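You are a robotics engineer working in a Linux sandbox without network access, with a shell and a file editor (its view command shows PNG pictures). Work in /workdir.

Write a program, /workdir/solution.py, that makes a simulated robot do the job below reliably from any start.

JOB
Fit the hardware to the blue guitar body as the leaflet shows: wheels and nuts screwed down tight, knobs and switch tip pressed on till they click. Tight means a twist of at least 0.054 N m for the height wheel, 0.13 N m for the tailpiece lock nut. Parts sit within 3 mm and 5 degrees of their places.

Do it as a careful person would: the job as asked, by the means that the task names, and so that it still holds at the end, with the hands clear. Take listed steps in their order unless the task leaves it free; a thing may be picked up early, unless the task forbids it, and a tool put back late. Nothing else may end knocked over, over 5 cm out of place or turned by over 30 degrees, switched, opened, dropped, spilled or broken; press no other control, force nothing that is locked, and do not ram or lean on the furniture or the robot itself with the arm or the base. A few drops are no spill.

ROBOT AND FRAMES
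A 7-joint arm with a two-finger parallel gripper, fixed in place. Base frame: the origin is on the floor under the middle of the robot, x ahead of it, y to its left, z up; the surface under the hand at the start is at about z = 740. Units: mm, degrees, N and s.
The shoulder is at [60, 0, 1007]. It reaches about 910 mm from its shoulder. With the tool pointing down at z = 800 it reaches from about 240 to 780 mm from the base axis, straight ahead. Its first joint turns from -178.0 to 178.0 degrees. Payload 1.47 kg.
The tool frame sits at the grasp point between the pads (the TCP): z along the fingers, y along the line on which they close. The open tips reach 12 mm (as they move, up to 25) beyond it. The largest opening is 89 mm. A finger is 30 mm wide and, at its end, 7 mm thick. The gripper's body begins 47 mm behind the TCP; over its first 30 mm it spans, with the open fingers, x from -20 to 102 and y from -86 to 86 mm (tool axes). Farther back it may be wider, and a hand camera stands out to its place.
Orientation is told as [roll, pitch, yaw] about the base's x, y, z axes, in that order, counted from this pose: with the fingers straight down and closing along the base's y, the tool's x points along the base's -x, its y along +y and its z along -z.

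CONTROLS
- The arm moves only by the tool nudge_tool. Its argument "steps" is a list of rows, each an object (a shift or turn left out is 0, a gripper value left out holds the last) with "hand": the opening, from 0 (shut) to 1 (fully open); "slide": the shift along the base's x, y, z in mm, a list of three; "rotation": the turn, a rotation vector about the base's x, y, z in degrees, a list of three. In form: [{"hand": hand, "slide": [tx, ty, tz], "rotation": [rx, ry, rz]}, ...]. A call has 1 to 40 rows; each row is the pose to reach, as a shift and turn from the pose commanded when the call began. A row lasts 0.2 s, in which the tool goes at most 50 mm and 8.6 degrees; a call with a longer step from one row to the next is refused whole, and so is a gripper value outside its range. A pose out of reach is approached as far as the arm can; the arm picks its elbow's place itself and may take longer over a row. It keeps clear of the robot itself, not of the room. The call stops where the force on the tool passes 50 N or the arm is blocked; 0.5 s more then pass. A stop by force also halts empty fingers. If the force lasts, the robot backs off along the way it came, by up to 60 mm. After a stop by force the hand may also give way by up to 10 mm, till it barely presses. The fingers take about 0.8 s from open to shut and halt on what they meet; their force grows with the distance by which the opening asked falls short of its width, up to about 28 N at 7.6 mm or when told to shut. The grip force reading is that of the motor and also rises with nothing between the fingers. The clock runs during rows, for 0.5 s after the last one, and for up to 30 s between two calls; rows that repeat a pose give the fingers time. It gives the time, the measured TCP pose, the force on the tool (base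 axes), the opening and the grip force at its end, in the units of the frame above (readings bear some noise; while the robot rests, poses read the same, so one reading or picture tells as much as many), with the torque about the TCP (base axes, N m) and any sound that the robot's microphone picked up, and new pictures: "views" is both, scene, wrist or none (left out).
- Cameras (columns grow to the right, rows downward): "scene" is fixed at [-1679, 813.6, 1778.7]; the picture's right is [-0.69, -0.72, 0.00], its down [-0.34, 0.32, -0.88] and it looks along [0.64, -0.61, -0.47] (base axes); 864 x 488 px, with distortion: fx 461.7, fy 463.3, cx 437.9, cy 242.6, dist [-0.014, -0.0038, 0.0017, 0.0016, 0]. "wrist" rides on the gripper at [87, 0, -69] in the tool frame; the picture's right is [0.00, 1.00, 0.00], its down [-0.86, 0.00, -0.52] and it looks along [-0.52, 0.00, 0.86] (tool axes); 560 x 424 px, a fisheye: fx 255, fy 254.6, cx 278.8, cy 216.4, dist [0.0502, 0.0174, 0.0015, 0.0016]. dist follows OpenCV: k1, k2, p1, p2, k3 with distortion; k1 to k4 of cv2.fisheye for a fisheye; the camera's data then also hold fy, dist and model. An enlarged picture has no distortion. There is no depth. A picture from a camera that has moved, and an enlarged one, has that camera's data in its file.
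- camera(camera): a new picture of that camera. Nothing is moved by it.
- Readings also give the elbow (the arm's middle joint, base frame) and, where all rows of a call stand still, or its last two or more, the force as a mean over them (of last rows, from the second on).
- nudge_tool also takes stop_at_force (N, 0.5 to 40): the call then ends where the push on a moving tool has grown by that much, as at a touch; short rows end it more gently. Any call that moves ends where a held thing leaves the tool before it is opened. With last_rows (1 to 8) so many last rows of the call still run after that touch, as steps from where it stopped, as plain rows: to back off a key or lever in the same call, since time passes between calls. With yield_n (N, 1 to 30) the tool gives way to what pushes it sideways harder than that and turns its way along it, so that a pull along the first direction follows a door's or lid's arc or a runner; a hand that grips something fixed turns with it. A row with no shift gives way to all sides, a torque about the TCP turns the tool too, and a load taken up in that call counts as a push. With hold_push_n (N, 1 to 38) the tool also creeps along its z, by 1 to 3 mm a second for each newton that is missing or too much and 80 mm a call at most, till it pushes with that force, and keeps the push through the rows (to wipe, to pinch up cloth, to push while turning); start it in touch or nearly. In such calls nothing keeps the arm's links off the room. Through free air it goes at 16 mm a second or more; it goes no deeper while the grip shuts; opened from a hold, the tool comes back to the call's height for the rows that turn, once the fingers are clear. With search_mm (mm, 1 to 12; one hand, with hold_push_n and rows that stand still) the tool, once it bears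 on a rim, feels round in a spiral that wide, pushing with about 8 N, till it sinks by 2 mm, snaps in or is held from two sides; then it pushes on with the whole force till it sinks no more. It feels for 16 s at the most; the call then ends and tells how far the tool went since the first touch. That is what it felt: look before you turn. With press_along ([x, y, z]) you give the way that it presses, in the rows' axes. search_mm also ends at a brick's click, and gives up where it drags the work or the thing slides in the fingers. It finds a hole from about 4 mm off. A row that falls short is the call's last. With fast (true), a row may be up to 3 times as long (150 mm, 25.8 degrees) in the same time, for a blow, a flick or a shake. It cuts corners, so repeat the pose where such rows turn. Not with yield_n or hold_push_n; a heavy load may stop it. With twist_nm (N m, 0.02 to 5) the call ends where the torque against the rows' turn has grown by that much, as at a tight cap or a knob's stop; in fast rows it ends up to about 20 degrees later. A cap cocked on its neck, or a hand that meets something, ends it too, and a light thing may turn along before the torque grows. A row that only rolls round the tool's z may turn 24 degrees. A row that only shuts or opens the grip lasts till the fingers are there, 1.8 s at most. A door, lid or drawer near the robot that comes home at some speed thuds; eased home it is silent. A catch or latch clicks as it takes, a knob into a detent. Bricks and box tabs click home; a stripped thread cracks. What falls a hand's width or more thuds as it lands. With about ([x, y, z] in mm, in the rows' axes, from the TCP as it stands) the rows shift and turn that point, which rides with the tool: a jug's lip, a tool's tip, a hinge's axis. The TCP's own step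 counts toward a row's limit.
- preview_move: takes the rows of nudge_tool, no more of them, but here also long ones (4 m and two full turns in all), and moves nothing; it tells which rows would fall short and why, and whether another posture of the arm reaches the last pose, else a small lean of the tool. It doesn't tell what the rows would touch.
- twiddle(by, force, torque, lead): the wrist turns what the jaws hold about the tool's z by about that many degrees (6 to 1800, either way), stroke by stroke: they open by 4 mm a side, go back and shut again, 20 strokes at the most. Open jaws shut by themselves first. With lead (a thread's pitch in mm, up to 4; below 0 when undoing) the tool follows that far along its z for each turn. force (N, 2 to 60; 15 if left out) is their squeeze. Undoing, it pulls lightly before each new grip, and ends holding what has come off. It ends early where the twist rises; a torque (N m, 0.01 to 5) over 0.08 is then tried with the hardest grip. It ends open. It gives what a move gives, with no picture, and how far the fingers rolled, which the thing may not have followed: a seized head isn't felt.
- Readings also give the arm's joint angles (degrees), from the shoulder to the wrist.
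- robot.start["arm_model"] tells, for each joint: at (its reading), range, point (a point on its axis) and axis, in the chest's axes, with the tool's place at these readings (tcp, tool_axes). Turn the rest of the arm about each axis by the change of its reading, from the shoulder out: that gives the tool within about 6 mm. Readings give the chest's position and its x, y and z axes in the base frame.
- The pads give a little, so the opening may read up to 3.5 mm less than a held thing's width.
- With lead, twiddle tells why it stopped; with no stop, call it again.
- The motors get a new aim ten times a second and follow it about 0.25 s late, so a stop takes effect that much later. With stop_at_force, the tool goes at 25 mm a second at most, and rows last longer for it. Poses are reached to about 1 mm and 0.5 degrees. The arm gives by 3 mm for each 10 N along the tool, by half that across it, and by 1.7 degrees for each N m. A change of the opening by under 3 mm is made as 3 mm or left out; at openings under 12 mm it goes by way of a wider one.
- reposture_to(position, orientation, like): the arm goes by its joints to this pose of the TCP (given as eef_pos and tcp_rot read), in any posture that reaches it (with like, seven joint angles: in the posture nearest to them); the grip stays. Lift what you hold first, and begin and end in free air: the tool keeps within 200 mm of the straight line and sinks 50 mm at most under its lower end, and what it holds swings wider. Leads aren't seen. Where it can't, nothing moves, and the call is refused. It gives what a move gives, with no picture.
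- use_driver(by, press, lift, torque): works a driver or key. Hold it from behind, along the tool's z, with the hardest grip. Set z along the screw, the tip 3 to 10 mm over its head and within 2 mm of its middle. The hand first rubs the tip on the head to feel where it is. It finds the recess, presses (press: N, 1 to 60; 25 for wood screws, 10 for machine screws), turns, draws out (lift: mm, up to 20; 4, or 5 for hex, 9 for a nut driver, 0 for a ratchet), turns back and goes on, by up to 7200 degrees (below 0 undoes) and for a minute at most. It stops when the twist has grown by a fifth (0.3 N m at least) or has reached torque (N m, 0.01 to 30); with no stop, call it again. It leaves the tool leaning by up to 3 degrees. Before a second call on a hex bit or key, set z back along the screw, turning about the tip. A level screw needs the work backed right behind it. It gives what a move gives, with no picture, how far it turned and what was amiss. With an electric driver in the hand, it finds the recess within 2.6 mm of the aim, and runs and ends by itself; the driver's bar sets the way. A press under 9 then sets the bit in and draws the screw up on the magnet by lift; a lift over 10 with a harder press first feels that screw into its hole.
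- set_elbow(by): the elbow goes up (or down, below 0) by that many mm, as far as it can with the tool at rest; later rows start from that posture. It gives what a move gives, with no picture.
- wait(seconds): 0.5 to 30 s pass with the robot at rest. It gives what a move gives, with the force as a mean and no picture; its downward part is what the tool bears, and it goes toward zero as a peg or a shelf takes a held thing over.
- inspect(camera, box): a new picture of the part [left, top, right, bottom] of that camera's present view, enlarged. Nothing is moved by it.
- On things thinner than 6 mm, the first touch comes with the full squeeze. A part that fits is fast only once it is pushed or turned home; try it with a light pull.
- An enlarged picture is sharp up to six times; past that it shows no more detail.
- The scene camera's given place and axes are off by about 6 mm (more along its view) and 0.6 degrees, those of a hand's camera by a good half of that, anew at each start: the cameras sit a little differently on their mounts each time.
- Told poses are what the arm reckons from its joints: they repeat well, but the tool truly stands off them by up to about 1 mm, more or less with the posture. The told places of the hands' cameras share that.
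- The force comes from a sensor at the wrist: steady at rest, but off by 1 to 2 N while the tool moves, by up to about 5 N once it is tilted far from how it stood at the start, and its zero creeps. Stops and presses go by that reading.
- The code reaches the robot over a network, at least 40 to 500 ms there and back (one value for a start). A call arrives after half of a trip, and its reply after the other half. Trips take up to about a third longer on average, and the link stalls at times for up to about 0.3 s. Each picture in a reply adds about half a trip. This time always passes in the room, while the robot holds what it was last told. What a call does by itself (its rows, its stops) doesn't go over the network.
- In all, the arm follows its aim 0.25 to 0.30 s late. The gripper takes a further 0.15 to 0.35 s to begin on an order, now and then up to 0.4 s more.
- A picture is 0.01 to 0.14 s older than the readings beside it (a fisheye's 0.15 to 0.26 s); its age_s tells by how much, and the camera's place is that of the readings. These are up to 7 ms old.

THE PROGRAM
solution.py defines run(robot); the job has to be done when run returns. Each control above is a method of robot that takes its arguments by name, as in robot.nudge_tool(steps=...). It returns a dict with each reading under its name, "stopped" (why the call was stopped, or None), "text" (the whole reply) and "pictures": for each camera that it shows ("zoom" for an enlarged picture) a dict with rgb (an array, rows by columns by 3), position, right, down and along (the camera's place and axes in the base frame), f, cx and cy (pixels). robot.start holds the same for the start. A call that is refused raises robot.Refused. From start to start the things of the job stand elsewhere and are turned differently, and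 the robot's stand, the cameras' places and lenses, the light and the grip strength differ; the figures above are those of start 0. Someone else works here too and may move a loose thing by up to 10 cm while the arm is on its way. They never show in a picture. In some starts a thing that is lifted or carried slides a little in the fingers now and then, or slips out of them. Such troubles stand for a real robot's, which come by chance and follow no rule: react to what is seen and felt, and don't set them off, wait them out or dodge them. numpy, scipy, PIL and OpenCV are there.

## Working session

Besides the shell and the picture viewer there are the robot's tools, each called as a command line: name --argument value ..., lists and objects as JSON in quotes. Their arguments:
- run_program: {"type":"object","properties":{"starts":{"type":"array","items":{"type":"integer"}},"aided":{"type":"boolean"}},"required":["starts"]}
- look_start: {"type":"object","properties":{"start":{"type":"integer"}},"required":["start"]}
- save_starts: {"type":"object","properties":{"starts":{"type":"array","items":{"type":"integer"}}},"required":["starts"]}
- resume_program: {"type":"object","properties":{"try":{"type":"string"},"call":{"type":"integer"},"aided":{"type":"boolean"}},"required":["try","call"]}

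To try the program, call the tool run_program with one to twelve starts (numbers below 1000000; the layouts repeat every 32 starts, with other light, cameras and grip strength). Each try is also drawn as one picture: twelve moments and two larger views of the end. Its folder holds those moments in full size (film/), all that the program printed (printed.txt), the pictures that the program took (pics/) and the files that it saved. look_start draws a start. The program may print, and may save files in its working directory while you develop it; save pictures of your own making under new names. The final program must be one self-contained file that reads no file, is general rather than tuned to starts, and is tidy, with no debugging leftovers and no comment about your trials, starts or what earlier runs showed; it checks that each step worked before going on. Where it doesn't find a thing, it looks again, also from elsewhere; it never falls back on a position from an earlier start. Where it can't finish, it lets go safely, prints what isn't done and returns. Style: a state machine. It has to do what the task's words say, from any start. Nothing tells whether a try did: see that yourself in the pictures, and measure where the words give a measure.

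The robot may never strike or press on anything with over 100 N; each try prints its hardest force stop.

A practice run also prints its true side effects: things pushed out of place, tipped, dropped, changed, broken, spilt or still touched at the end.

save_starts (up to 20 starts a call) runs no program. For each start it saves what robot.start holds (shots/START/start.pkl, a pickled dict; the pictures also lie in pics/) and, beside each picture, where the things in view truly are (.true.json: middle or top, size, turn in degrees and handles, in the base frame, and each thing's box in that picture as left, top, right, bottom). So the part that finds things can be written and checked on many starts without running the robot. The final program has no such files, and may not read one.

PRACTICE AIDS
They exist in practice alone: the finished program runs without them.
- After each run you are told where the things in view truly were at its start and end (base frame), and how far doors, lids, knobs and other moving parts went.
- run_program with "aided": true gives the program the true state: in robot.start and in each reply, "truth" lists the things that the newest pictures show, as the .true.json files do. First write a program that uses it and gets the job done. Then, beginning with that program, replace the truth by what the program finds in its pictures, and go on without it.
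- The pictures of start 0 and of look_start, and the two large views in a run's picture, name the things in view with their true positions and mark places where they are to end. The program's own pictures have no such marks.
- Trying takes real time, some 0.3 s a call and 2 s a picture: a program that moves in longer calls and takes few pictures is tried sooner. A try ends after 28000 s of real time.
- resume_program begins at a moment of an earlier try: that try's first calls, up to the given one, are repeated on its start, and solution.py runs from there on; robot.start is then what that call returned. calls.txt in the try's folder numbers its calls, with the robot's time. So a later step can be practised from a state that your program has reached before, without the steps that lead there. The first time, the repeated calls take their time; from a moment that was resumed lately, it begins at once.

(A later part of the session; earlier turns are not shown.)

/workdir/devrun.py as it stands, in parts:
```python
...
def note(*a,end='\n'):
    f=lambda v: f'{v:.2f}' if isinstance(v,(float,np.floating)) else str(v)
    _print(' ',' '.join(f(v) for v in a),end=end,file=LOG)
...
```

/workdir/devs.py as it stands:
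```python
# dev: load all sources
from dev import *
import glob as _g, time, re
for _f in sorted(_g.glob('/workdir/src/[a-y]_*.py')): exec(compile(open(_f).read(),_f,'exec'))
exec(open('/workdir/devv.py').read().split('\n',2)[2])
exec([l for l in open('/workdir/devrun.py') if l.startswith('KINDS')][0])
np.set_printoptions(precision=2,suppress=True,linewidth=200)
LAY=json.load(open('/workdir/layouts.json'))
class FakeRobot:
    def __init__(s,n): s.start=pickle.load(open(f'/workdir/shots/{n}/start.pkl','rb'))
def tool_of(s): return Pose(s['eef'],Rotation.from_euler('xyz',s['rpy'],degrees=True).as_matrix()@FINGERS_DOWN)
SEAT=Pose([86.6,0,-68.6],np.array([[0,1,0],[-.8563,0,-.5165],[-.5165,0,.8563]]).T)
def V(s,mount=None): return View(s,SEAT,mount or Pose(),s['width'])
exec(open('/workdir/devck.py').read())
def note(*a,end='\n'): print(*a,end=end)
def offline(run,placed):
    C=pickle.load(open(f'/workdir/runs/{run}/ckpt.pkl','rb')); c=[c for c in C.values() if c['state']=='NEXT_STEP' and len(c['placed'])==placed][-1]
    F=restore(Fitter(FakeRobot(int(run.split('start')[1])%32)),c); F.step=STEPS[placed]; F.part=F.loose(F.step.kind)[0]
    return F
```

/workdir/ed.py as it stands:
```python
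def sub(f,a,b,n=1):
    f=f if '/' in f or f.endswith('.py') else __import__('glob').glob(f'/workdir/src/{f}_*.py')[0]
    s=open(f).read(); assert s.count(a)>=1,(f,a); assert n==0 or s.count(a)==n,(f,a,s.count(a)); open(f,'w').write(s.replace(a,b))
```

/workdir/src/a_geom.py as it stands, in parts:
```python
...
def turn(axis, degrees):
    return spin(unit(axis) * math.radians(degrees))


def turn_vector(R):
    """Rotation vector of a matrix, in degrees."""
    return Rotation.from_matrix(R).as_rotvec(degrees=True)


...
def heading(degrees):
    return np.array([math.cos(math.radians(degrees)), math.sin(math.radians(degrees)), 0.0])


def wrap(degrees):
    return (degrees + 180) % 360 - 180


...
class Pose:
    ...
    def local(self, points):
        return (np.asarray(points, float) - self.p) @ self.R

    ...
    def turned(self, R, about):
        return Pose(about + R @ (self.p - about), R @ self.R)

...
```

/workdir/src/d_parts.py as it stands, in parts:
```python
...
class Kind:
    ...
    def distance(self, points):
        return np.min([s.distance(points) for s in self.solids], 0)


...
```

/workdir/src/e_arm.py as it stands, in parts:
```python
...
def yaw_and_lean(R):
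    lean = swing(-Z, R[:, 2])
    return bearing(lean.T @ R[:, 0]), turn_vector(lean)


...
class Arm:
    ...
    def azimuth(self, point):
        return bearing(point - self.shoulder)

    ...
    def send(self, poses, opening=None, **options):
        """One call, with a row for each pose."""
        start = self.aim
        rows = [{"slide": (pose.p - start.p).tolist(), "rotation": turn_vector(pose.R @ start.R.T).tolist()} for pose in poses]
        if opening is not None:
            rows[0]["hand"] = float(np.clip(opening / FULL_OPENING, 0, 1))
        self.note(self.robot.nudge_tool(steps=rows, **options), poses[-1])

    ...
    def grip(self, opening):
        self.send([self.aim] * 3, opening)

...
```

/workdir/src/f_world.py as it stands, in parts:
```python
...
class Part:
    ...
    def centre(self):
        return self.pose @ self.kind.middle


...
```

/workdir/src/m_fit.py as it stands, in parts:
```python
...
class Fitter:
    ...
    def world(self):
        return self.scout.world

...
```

View /tmp/o.png

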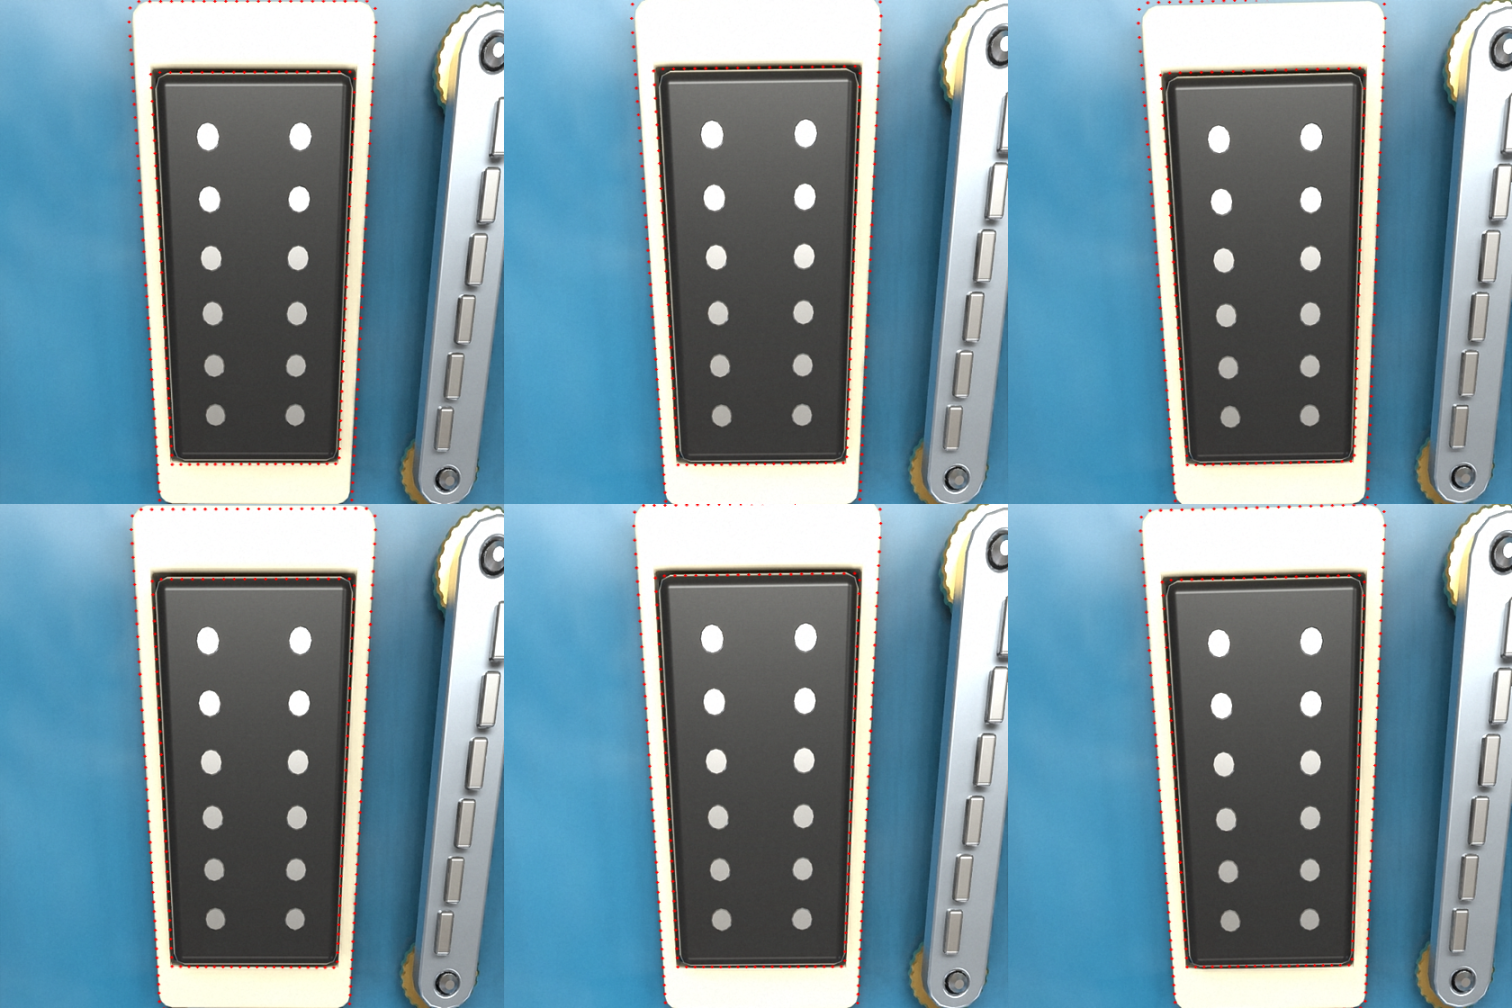

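```bash
cd /workdir && for r in 025_start12 026_start69 026_start70 026_start74 027_start104 027_start107; do echo "== $r"; awk '/switch tip/&&/PICK|SEARCH/{f=1} /INSPECT/{f=0} f' runs/$r/log.txt | cut -c1-170; done
```

```text
== 025_start12
== 026_start69
[723 2246s] PICK switch tip
  before grasp [ 0.28 -0.27  0.  ] 0.89 49.00
  ground -0.85 True
  gripped 9.60 of 10.00 F [ 2.1 -1.   1.9] lean 55.00
[730 2266s] HOVER switch tip
  in hand [-0.   -0.1  -0.46] 0.76 free [-0.79 -0.1  -0.39] 0.34 true [-0.5 -0.4 -0.5] 1
  place [ 0.35  0.31 -0.1 ] 0.70 302.60
  poke (0, 0) off [-0.4  -0.68]  touch 22.40 [-0.7  0.1  2.2]  push 22.03 [ 2.  -0.6  4.6]  
  poke (1.1, 0) off [0.84 0.41]  touch 22.25 [-0.9 -0.1  2.7]  push 21.93 [-0.3 -2.   1.6]  
  poke (-1.1, 0) off [-1.29  0.25]  touch 21.43 [-0.8 -0.3  1.7]  push 19.40 [ 2.2 -2.6  1.6]  
  lowered 17.03 room 8.00 [ 1.7 -2.4 -0.3]
[752 2306s] PRESS switch tip
  press touch 17.16
  press 20 16.26 [ 0.4 -0.4  2.9] 0
  !! 757 heard: snap
  press 29 11.06 [-2.7 -7.  24.6] 1
[759 2335s] CHECK switch tip
  check [ 0.25 -0.32  0.63] 0.61 0 0.67 3
== 026_start70
[757 2277s] PICK switch tip
  before grasp [0.42 0.44 0.  ] 0.90 77.00
  gripped 8.90 of 10.00 F [ 0.2 -0.3  0.2] lean 10.00
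[763 2296s] RESTAGE switch tip
  set down short 1.41 lean 0.00 T 79.00 [311.31   3.98  26.57]
  plan [309.   -9.5   4.6] T89 share 0.82
[776 2320s] PICK switch tip
  before grasp [-0.31 -0.5   0.  ] 0.90 49.00
  ground -0.94 True
  gripped 9.60 of 10.00 F [ 0.7 -0.5  0.5] lean 55.00
[783 2339s] HOVER switch tip
  in hand [-0.   -0.08 -0.32] 0.71 free [-1.02 -0.12 -0.18] -0.78
  place [ 0.41  0.   -0.47] 0.72 324.00
  poke (0, 0) off [-0.01 -0.23]  touch 21.48 [ 0.3 -0.4  0.4]  push 19.53 [ 1.6 -2.1  3.2]  push 17.62 [ 0.  -1.7  3.2]  
  lowered 16.98 room 6.50 [ 1.1 -0.4  0.8]
[795 2362s] PRESS switch tip
  press touch 17.00
  press 20 15.90 [ 0.2 -1.1  2.1] 0
  !! 800 heard: snap
  press 29 11.50 [-6.2 -8.3 24.8] 1
[802 2387s] CHECK switch tip
  check [ 0.21 -0.29  0.56] 0.48 0 0.60 3
== 026_start74
[1102 3078s] PICK switch tip
  before grasp [ 0.11 -0.85  0.  ] 0.90 49.00
  ground -1.01 True
  gripped 9.60 of 10.00 F [-3.  -2.4  0.1] lean 55.00
[1108 3098s] HOVER switch tip
  in hand [-3.95  0.46  0.07] 0.75 free [-3.87  0.46  0.04] 0.50
  place [ 0.56 -0.1  -0.4 ] 0.63 321.60
  poke (0, 0) off [-0.29  0.36]  touch 22.46 [-0.9  0.4  1.7]  push 22.36 [-0.9  0.7  2.3]  
  poke (1.1, 0) off [1.2  0.57]  touch 19.36 [-0.9  0.7  3.7]  
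  lowered 16.72 room 8.00 [-0.3  0.7  1.8]
[1123 3125s] PRESS switch tip
  press touch 17.26
  !! 1127 heard: snap
  press 20 14.96 [-1.2 -0.5  0.5] 1
[1129 3142s] CHECK switch tip
  check [ 0.14 -0.39  0.08] 0.64 0 0.63 3
== 027_start104
[783 2357s] PICK switch tip
  before grasp [-0.28  0.34  0.  ] 0.90 48.30
  ground -0.79 True
  gripped 9.70 of 10.00 F [ 1.2  0.6 -0.1] lean 55.00
[789 2377s] HOVER switch tip
  in hand [-0.   -0.05 -0.61] 0.63 free [-1.32 -0.12 -0.49] -1.10
  place [ 0.73 -0.12 -0.98] 0.62 322.60
  poke (0, 0) off [0.18 0.04]  touch 22.04 [0.7 0.7 0.5]  push 22.12 [ 0.7  0.7 -0.2]  
  poke (1.1, 0) off [1.5  0.78]  touch 21.92 [0.7 0.8 0.9]  push 22.12 [1.1 0.8 0.1]  
  poke (-1.1, 0) off [-0.77  0.74]  touch 21.90 [0.9 0.6 0.6]  push 22.00 [0.7 1.  0.1]  
  poke (2.2, 0) off [3.44 0.36]  touch 21.12 [0.9 0.8 0.1]  push 18.58 [ 3.2  0.1 -0.1]  
  lowered 15.68 room 3.50 [3.9 0.4 0.9]
[817 2423s] PRESS switch tip
  press touch 5.70
  press 20 5.70 [0.9 0.5 1.3] 0
  press 29 5.60 [-1.5 -5.3 16.3] 0
  press 38 5.60 [ 0.  -0.8  4.1] 0
[828 2463s] CHECK switch tip
  check [-0.28 -0.21  0.5 ] 0.65 0 0.16 3
*** The switch tip does not sit at its place
  plan [-101.3   95.9   50. ] T99
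[847 2486s] PICK switch tip
  before grasp [0.11 0.35 0.  ] 0.69 54.60
  gripped 9.20 of 10.00 F [0.8 0.5 0.3] lean 0.00
[854 2505s] RESTAGE switch tip
  set down short 0.25 lean 0.00 T 98.60 [-236.46  -10.89   26.17]
  plan [-222.1  -10.5    4.8] T89
[868 2533s] PICK switch tip
  before grasp [-0.5   0.37  0.  ] 0.91 48.30
  ground -0.96 True
  gripped 9.70 of 10.00 F [1.3 0.7 0.1] lean 55.00
[874 2553s] HOVER switch tip
  in hand [-0.   -0.12  0.17] 0.72 free [-0.84 -0.13  0.41] -0.81
  place [-0.49  0.01  0.03] 0.63 322.30
  poke (0, 0) off [ 0.2  -0.11]  touch 22.00 [0.9 1.  1.3]  push 21.82 [1.3 1.2 0.1]  
  poke (1.1, 0) off [2.46 0.16]  touch 21.74 [1.  1.1 0.8]  push 21.51 [-0.4  1.8  1.1]  
  poke (-1.1, 0) off [-0.68 -0.07]  touch 19.62 [0.8 0.9 3.2]  push 18.60 [0.1 1.7 4.4]  
  lowered 16.46 room 7.50 [0.7 1.7 0.5]
[895 2592s] PRESS switch tip
  press touch 16.60
  !! 898 heard: snap
  press 20 14.10 [1.1 0.9 0. ] 1
[900 2609s] CHECK switch tip
  check [-0.6  -0.5   0.51] 0.97 0 0.72 3
== 027_start107
[919 2884s] SEARCH switch tip
  plan [ 459.5 -115.    -8.3] T89 true [ 0.  -1.1 -0. ] 89
[929 2902s] PICK switch tip
  before grasp [0.08 0.1  0.  ] 0.91 55.30
  gripped 9.70 of 10.00 F [-0.7  0.1  0.6] lean 0.00
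[935 2927s] RESTAGE switch tip
  set down short 0.67 lean 0.00 T 88.90 [341.08  10.82  25.82]
  plan [345.1  -1.    4.7] T89 true [-0.  -0.4 -0. ] 89
[946 2954s] PICK switch tip
  before grasp [0.99 0.49 0.  ] 0.89 47.60
  ground -0.63 True
  gripped 9.20 of 10.00 F [-1.3  0.1  0.2] lean 55.00
[953 2978s] HOVER switch tip
  in hand [-0.    0.22 -0.19] 0.80 free [-0.39  0.31 -0.08] -0.78 true [-1.9  1.  -0.1] 1
  place [ 0.68 -0.23 -0.44] 0.67 299.60
  poke (0, 0) off [0.1  0.38]  touch 21.83 [-1.   0.5  1.3]  push 21.73 [-0.6  1.8  3. ]  
  poke (1.1, 0) off [ 1.31 -0.71]  touch 21.65 [-0.9  0.5  1.1]  push 20.19 [ 0.9 -2.   0.4]  push 16.74 [ 1.8 -1.3 -0.3]  
  lowered 11.45 room 5.50 [-0.2 -1.6  3.2]
[974 3024s] PRESS switch tip
  press touch 5.82
  press 20 5.82 [-0.3  0.7  0.6] 0
  press 29 5.72 [-7.5 -0.4 18. ] 0
  press 38 5.72 [-3.   0.2  5.8] 0
[985 3065s] CHECK switch tip
  check [-0.07 -0.25  0.75] 0.25 0 0.18 3
*** The switch tip does not sit at its place
[998 3085s] SEARCH switch tip
  plan [-99.5 105.1  51.8] T180 true [ 0.4 -0.1 -0.1] 180
[1135 3459s] PICK switch tip
  before grasp [ 0.98 -0.52 -0.  ] 0.92 49.00
  gripped 9.70 of 10.00 F [-1.1  0.6  0.8] lean 60.00
[1141 3484s] RESTAGE switch tip
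  set down short 1.34 lean 0.00 T 119.87 [-221.05    0.82   27.11]
  plan [-223.3   -4.9    4.9] T89 true [ 0.4 -0.9 -0. ] 89
[1154 3514s] PICK switch tip
  before grasp [-0.79 -0.11  0.  ] 0.89 48.30
  ground -1.12 True
  gripped 9.70 of 10.00 F [-1.   0.7  0.1] lean 55.00
[1161 3534s] HOVER switch tip
  in hand [0.   0.09 0.34] 0.76 free [0.16 0.13 0.3 ] 0.38 true [-0.   0.8  0. ] 1
  place [ 0.39 -0.19 -0.6 ] 0.63 318.60
  poke (0, 0) off [-0.38  0.1 ]  touch 22.21 [-1.3  0.4  1.3]  push 21.95 [-1.5  0.4  0.7]  
  poke (1.1, 0) off [1.65 0.24]  touch 22.09 [-1.3  0.2  0.6]  push 21.67 [-1.1  0.3  6.3]  
  poke (-1.1, 0) off [-1.49  0.93]  touch 19.61 [-2.   0.5  3.4]  push 17.53 [ 0.4 -1.9  2.5]  
  lowered 17.03 room 6.00 [-1.1 -0.4  0.9]
[1181 3575s] PRESS switch tip
  press touch 17.12
  !! 1184 heard: snap
  press 20 11.02 [-6.8 -0.1 17.6] 1
[1186 3594s] CHECK switch tip
  check [ 0.07 -0.98  0.74] 0.07 0 0.57 3awk: fatal: cannot open file `runs/025_start12/log.txt' for reading: No such file or directory
```

```bash
cd /workdir && awk '/bridge/&&/PICK|SEARCH/{f=1} f' runs/027_start105/log.txt | cut -c1-170 | head -40; grep -h -o "stopped in row.*" runs/027_*/log.txt | sort | uniq -c | head -5; grep -h "set down" runs/02[67]_*/log.txt | awk '{print $4,$6,$8}' | tr '\n' ';'
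```

```text
[326 1032s] PICK bridge
  before grasp [-0.32  0.42 -0.  ] 0.77 411.48
  gripped 13.50 of 13.30 F [ 2.1 -1.   1.2] lean 30.06
[333 1053s] RESTAGE bridge
  set down short 3.37 lean 54.00 T 36.04 [-243.01  -18.2    30.86]
  plan [-217.5   -8.9    6.2] T89 true [-0.4 -0.9 -0.4] 90
[343 1075s] PICK bridge
  before grasp [ 0.16 -0.15 -0.  ] 0.71 425.88
  gripped 13.50 of 13.30 F [ 0.  -0.4  0.4] lean 0.66
[349 1092s] RESTAGE bridge
  set down short 0.79 lean 6.00 T 84.14 [-226.71  -11.44   30.04]
  plan [-225.1  -10.4    6.4] T89 true [ 0.1 -0.5 -0.6] 90
[360 1116s] PICK bridge
  before grasp [-0.06 -0.31 -0.  ] 0.77 418.68
  gripped 13.50 of 13.30 F [-0.4 -1.  -0.1] lean 1.02
[367 1136s] RESTAGE bridge
  set down short 0.19 lean 6.00 T 83.78 [-226.71  -11.44   30.03]
  plan [-224.6   -9.1    6.7] T90 true [-0.1 -1.  -0.9] 90
[381 1163s] PICK bridge
  before grasp [-0.09 -0.32 -0.  ] 0.76 418.68
  gripped 13.50 of 13.30 F [-0.4 -0.6 -0.1] lean 0.14
[388 1183s] RESTAGE bridge
  set down short 1.25 lean 6.00 T 83.76 [-226.71  -11.44   29.91]
  plan [-225.7  -10.1    6.4] T89 true [-0.2 -1.1 -0.6] 90
[403 1210s] PICK bridge
  before grasp [-0.36 -0.11 -0.  ] 0.74 418.68
  gripped 13.50 of 13.30 F [-0.2 -0.7 -0.1] lean 0.82
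[410 1231s] RESTAGE bridge
  set down short 0.72 lean 6.00 T 83.88 [-226.71  -11.44   29.93]
  plan [-224.5   -9.5    6.2] T89 true [-0.8 -0.9 -0.4] 90
[423 1256s] PICK bridge
  before grasp [-0.09 -0.23 -0.  ] 0.68 418.68
  gripped 13.50 of 13.30 F [-0.1 -0.8  0. ] lean 1.33
[430 1277s] RESTAGE bridge
  set down short 0.92 lean 6.00 T 83.87 [-226.71  -11.44   29.92]
  plan [-224.8   -9.9    6.1] T89 true [-0.4 -0.2 -0.3] 90
[445 1304s] PICK bridge
  before grasp [-0.35  0.14 -0.  ] 0.72 418.68
  gripped 13.50 of 13.30 F [-0.3 -1.  -0.2] lean 1.06
[452 1324s] RESTAGE bridge
      1 stopped in row 12: the held thing left the tool; the commanded pose is now the measured one
      1 stopped in row 12: the held thing left the tool; the commanded pose is now the measured one)
     16 stopped in row 4: the force on the tool changed by as much as was asked; the commanded pose now lies on the row's line, as far along as the tool got)
      1 stopped in row 5: the force on the tool changed by as much as was asked; the commanded pose now lies on the row's line, as far along as the tool got)
0.11 0.00 0.14;0.34 0.00 0.32;1.83 6.00 3.90;-0.08 30.00 14.85;0.17 36.00 17.19;0.67 0.00 9.02;0.69 60.00 109.15;0.08 60.00 29.79;0.87 60.00 108.85;-0.70 60.00 29.03;0.89 0.00 0.00;1.41 0.00 79.00;0.82 6.00 6.06;2.13 6.00 9.20;0.73 30.00 26.53;0.68 54.00 35.81;1.18 24.00 5.70;0.74 6.00 3.90;0.33 0.00 8.66;0.09 0.00 0.22;1.61 12.00 18.77;0.18 60.00 89.46;2.18 60.00 10.60;1.50 0.00 0.14;0.50 0.00 0.32;1.09 30.00 90.62;1.39 60.00 10.67;1.70 18.00 3.88;0.25 0.00 98.60;3.37 54.00 36.04;0.79 6.00 84.14;0.19 6.00 83.78;1.25 6.00 83.76;0.72 6.00 83.88;0.92 6.00 83.87;0.46 6.00 83.84;0.96 6.00 84.10;0.89 6.00 83.71;0.56 6.00 83.75;0.67 6.00 84.16;0.97 6.00 83.92;1.35 0.00 0.22;1.34 12.00 8.10;1.30 0.00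 0.10;0.67 0.00 88.90;1.34 0.00 119.87;-0.14 0.00 6.68;0.66 6.00 6.77;-0.45 60.00 42.50;-0.23 0.00 6.62;2.59 0.00 0.14;0.72 18.00 22.92;1.71 60.00 17.75;
```

```bash
cd /workdir && awk '/switch ring/&&/PICK|SEARCH/{f=1} f' runs/027_start103/log.txt | cut -c1-170 | head -30; sed -n 1,22p runs/027_start107/log.txt | cut -c1-150; cat ed.py; cat t_plan.py
```

```text
[819 2611s] PICK switch ring
  before grasp [ 0.12  0.06 -0.  ] 0.94 223.50
  gripped 34.10 of 34.00 F [-1.2 -0.1  0.7] lean 0.00
[825 2629s] HOVER switch ring
  !! 826 stopped in row 12: the held thing left the tool; the commanded pose is now the measured one
*** Trouble in HOVER: the arm did not get where it was sent (stopped in row 12: the held thing left the tool; the commanded pose is now the measured one)
[826 2633s] RECOVER switch ring
  plan [30.8 18.  75. ] T95
[832 2640s] PICK switch ring
  before grasp [ 3.88 -6.15 -0.  ] 0.18 231.00
[842 2660s] SEARCH switch ring
  plan [122.9  -6.4  45.3] T0 true [ 0.5 -0.4 -0.3] 0
[850 2677s] SHOVE switch ring
*** Trouble in SHOVE: there is no room to take the switch ring
[850 2677s] RECOVER switch ring
  plan [122.7  -6.3  45.2] T0 true [ 0.7 -0.6 -0.2] 0
[856 2694s] SHOVE switch ring
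  plan [122.5  -6.4  44.9] T0 true [ 0.8 -0.7  0. ] 0
[868 2726s] SHOVE switch ring
*** Trouble in SHOVE: there is no room to take the switch ring
[868 2726s] RECOVER switch ring
  plan [122.3  -6.3  45. ] T0 true [ 0.9 -0.9  0. ] 0
[874 2740s] SHOVE switch ring
*** Trouble in SHOVE: there is no room to take the switch ring
[874 2740s] RECOVER switch ring
  plan [122.5  -6.4  45.5] T0 true [ 0.8 -0.7 -0.5] 0
[880 2754s] SHOVE switch ring
*** Trouble in SHOVE: there is no room to take the switch ring
[880 2754s] RECOVER switch ring
  plan [122.7  -6.5  45.4] T0 true [ 0.8 -0.5 -0.4] 0
  /workdir/runs/027_start107
[0 0s] FIND_BODY 
[6 13s] TRUE_CAMERA  rss 117 cpu 1
[40 89s] SURVEY  rss 189 cpu 3
  found black knob [292.6  53.    7.7] T0
  found lock nut [280.9   7.    5.5] T0
  found black knob [266.7 192.   -5.4] T0
  found lock nut [329.7 -10.1   5.3] T0
  found gold humbucker [-366.2 -109.6   13.6] T0
  found amber knob [245.8  53.8   7.3] T0
  found black humbucker [-312.3  129.4   13.9] T0
  found tailpiece [-466.3  138.2   -8.2] T0
  found spacer [-460.6  -66.3   -7.5] T0
  found amber knob [152.9 187.7  -5.6] T0
  found bridge [-461.8 -102.8   -5.8] T0
  plan [-460.6  -66.3   -7.5] T0
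[325 970s] SHOVE spacer
*** Trouble in SHOVE: there is no room to take the spacer
[325 970s] RECOVER spacer
[337 1003s] SEARCH spacer
  plan [274.1 -68.8  12.5] T0 true [-0.  -1.  -0.8] 0
[346 1021s] PICK spacer rss 192 cpu 369
def sub(f,a,b,n=1):
    f=f if '/' in f or f.endswith('.py') else __import__('glob').glob(f'/workdir/src/{f}_*.py')[0]
    s=open(f).read(); assert s.count(a)>=1,(f,a); assert n==0 or s.count(a)==n,(f,a,s.count(a)); open(f,'w').write(s.replace(a,b))
from devs import *
import sys
from multiprocessing import Pool
def world_of(n):
    L=LAY[str(n)]; w=World(Pose([*L['board'][:2],797],turn(Z,L['board'][2]))@Pose((-1,0,0)))
    lf=[t for t in L['things'] if 'leaflet' in t[0]]
    w.leaflet=Pose([*lf[0][1][:2],740],turn(Z,lf[0][2]))@Pose([0,-96.5,0]) if lf else w.board@Pose((90,230,-13))
    g=w.ground()
    for name,c,y,tl in L['things']:
        if name not in KINDS: continue
        k=KINDS[name]; c=np.array(c,float); loc=w.board.local(c); R=turn(Z,y)
        if tl>80: R=R@turn(Y,tl)
        elif tl>3:
            j=int(abs(abs(loc[1])-175)<abs(abs(loc[0])-450)); R=turn(np.cross(Z,w.board.R[:,j]*np.sign(loc[j])),tl)@R
        p=Pose(c-R@k.middle,R)
        if k not in (WHEEL,SPACER,PICKUP_RING,SWITCH_RING) and (tl<3 or tl>80): p=p.shifted(Z*(g.at(c)-(p@k.hull)[:,2].min()))
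        elif tl<3: p=Pose([*p.p[:2],761],R)
        w.parts.append(Part(k,p))
    return w
def fall(w,k,p):
    t=angle(p.axis,Z); tip=math.degrees(math.atan2(k.half[0],k.height/2)); goal=0 if t<tip else 90 if t<180-tip else 180
    q=p.turned(turn(np.cross(Z,p.axis)+1e-9*X,goal-t),p@k.middle); return q.shifted(Z*(753-(q@k.hull)[:,2].min()))
def one(n,w=None):
    cv2.setNumThreads(1)
    r=FakeRobot(n); arm=Arm(r); eyes=Eyes(r,arm); w=w or world_of(n); out=[]
    for st in STEPS:
        c=[p for p in w.parts if p.kind is st.kind and not p.fitted]
        if not c: continue
        p=c[0]; line=''; t=time.time(); line0=f'{n} {st.kind.name} T{angle(p.pose.axis,Z):.0f} r{plan_distance(p.centre,arm.shoulder):.0f}'
        for i in range(4):
            P=Planner(arm,eyes,w,p,st,[]); g=P.direct_grasp(p)
            if g:
                if st.kind is SWITCH_TIP or line: line+=f' DIRECT lean{angle(g.tool.axis,-Z):.0f} off{np.round(g.held@(Z*p.kind.waist)-Z*tip_reach(g.width),1)[::2]}'
                break
            g=P.staging_grasp()
            if not g:
                sh=P.shove(); line+=' FAIL' if not sh else f' SHOVE{w.board.R.T@sh[1]} lean{angle(sh[0].axis,-Z):.0f}'; break
            s=P.staging_pose(g); q=s@g.held
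            line+=f' | pick{angle(g.tool.axis,-Z):.0f} cz{g.tool.R[2,1]:.1f} w{g.width:.0f}/{g.opening:.0f} off{np.round(g.held@(Z*p.kind.waist)-Z*tip_reach(g.width),1)[::2]} put{angle(s.axis,-Z):.0f} T{angle(q.axis,Z):.0f} drop{(q@p.kind.hull)[:,2].min()-753:.1f}'
            p.pose=fall(w,p.kind,q)
        else: line+=' LOOP'
        if line: out.append(line0+line+f' {time.time()-t:.0f}s')
        p.pose=w.body@Pose((*st.at,st.home)); p.fitted=True
    return out
if __name__=='__main__':
    with Pool(2) as Q:
        for r in Q.map(one,[int(a) for a in sys.argv[1:]] or range(16)): print('\n'.join(r))
```

```bash
cd /workdir && cp -r src src_ctx6 && cat > e1.py <<'E'
from ed import sub
# --- arm
sub('e','''        """About the last joint's reading for a pose."""
        return wrap(self.azimuth(pose.p - 247 * pose.axis) - yaw_and_lean(pose.R)[0])
''','''        """About the last joint's reading for a pose; where its range ends, at the end that the joint is nearer to."""
        side = math.copysign(24, self.joints[6])
        return wrap(self.azimuth(pose.p - 247 * pose.axis) - yaw_and_lean(pose.R)[0] - side) + side
''')
sub('e','''            self.send(left[:count] + [left[count - 1]], opening)
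            if self.stopped or np.linalg.norm(self.tool.p - left[count - 1].p) > 12:
''','''            goal = left[count - 1]
            self.send(left[:count] + [goal], opening)
            if self.stopped or np.linalg.norm(self.tool.p - goal.p) > 8 or np.linalg.norm(turn_vector(self.tool.R @ goal.R.T)) > 5:
''')
sub('e','''        return abs(reply["fingers rolled"])
''','''        return abs(reply["fingers rolled"])

    def pull_tight(self):
        """Shuts the jaws, rolls them clockwise and opens them again. Tells the twist that was held against them."""
        opening, slack, twists = self.opening, [self.torque[2]], []
        self.grip(0)
        for _ in range(4):
            self.send([self.aim.turned(turn(-Z, degrees), self.aim.p) for degrees in (2, 4, 6, 8)])
            twists.append(self.torque[2])
        self.grip(opening)
        note("pull", slack, self.torque[2], twists, self.squeeze)  # DEV
        return np.mean(sorted(twists)[-2:]) - np.mean([*slack, self.torque[2]])
''')
# --- parts
sub('d','''    """A part's place, and the heights of its foot over the body: clear of its pin or rim, caught on it, and home."""
    kind: Kind
    at: tuple
    clear: float
    caught: float
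    home: float
''','''    """A part's place, and the heights of its foot over the body: clear of its pin or rim, caught on it, and home.

    snug: the height to which it slides, if it has to be screwed (with a lead, to a torque) or pressed from there.
    """
    kind: Kind
    at: tuple
    clear: float
    caught: float
    home: float
    snug: float = None
''')
sub('d','19, 16.5, 0, lead=0.7, torque=0.085','19, 16.5, 0, snug=2.5, lead=0.7, torque=0.054')
sub('d','26, 24.9, 18.5, lead=1.0, torque=0.19','26, 25.1, 18.5, snug=24.5, lead=1.0, torque=0.13')
sub('d','11, 8.5, 2.6, clicks=True','11, 8.5, 2.6, snug=3.6, clicks=True',2)
sub('d','22, 19.5, 12, clicks=True','22, 19.5, 12, snug=17, clicks=True')
# --- scout
sub('j','''        rim = np.array([centre + heading(a) * 8 for a in range(0, 360, 45)])
''','''        rim = np.array([centre + heading(a) * 8 for a in range(0, 360, 45)])
        rim[:, 2] = max(centre[2], others.at(centre))
''')
sub('j','''                world.parts.append(part)
                outline''','''                world.add(part)
                outline''')
sub('j','''            world.parts.append(found)
''','''            world.add(found)
''')
sub('f','''    def move_body(self, body):''','''    def add(self, part):
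        """Takes in a part that has been seen, in place of any loose one that was thought to lie within it."""
        self.parts = [other for other in self.parts if other.fitted or part.kind.distance(part.pose.local(other.centre)) > 0] + [part]

    def move_body(self, body):''')
E
./py e1.py; grep -n "world.parts" src/*.py | head -20
```

```text
src/i_find.py:136:            taken = any(part.kind.distance(part.pose.local(pose @ kind.middle)) < 0 for part in world.parts)
src/j_scout.py:132:        world.parts.remove(part)
src/m_fit.py:66:        return [part for part in self.world.parts if part.kind is kind and not part.fitted]
src/m_fit.py:121:        world.parts = [Part(kind, world.board @ Pose((*at, STAND_HEIGHT))) for at, kind, _ in STANDS if kind]
```

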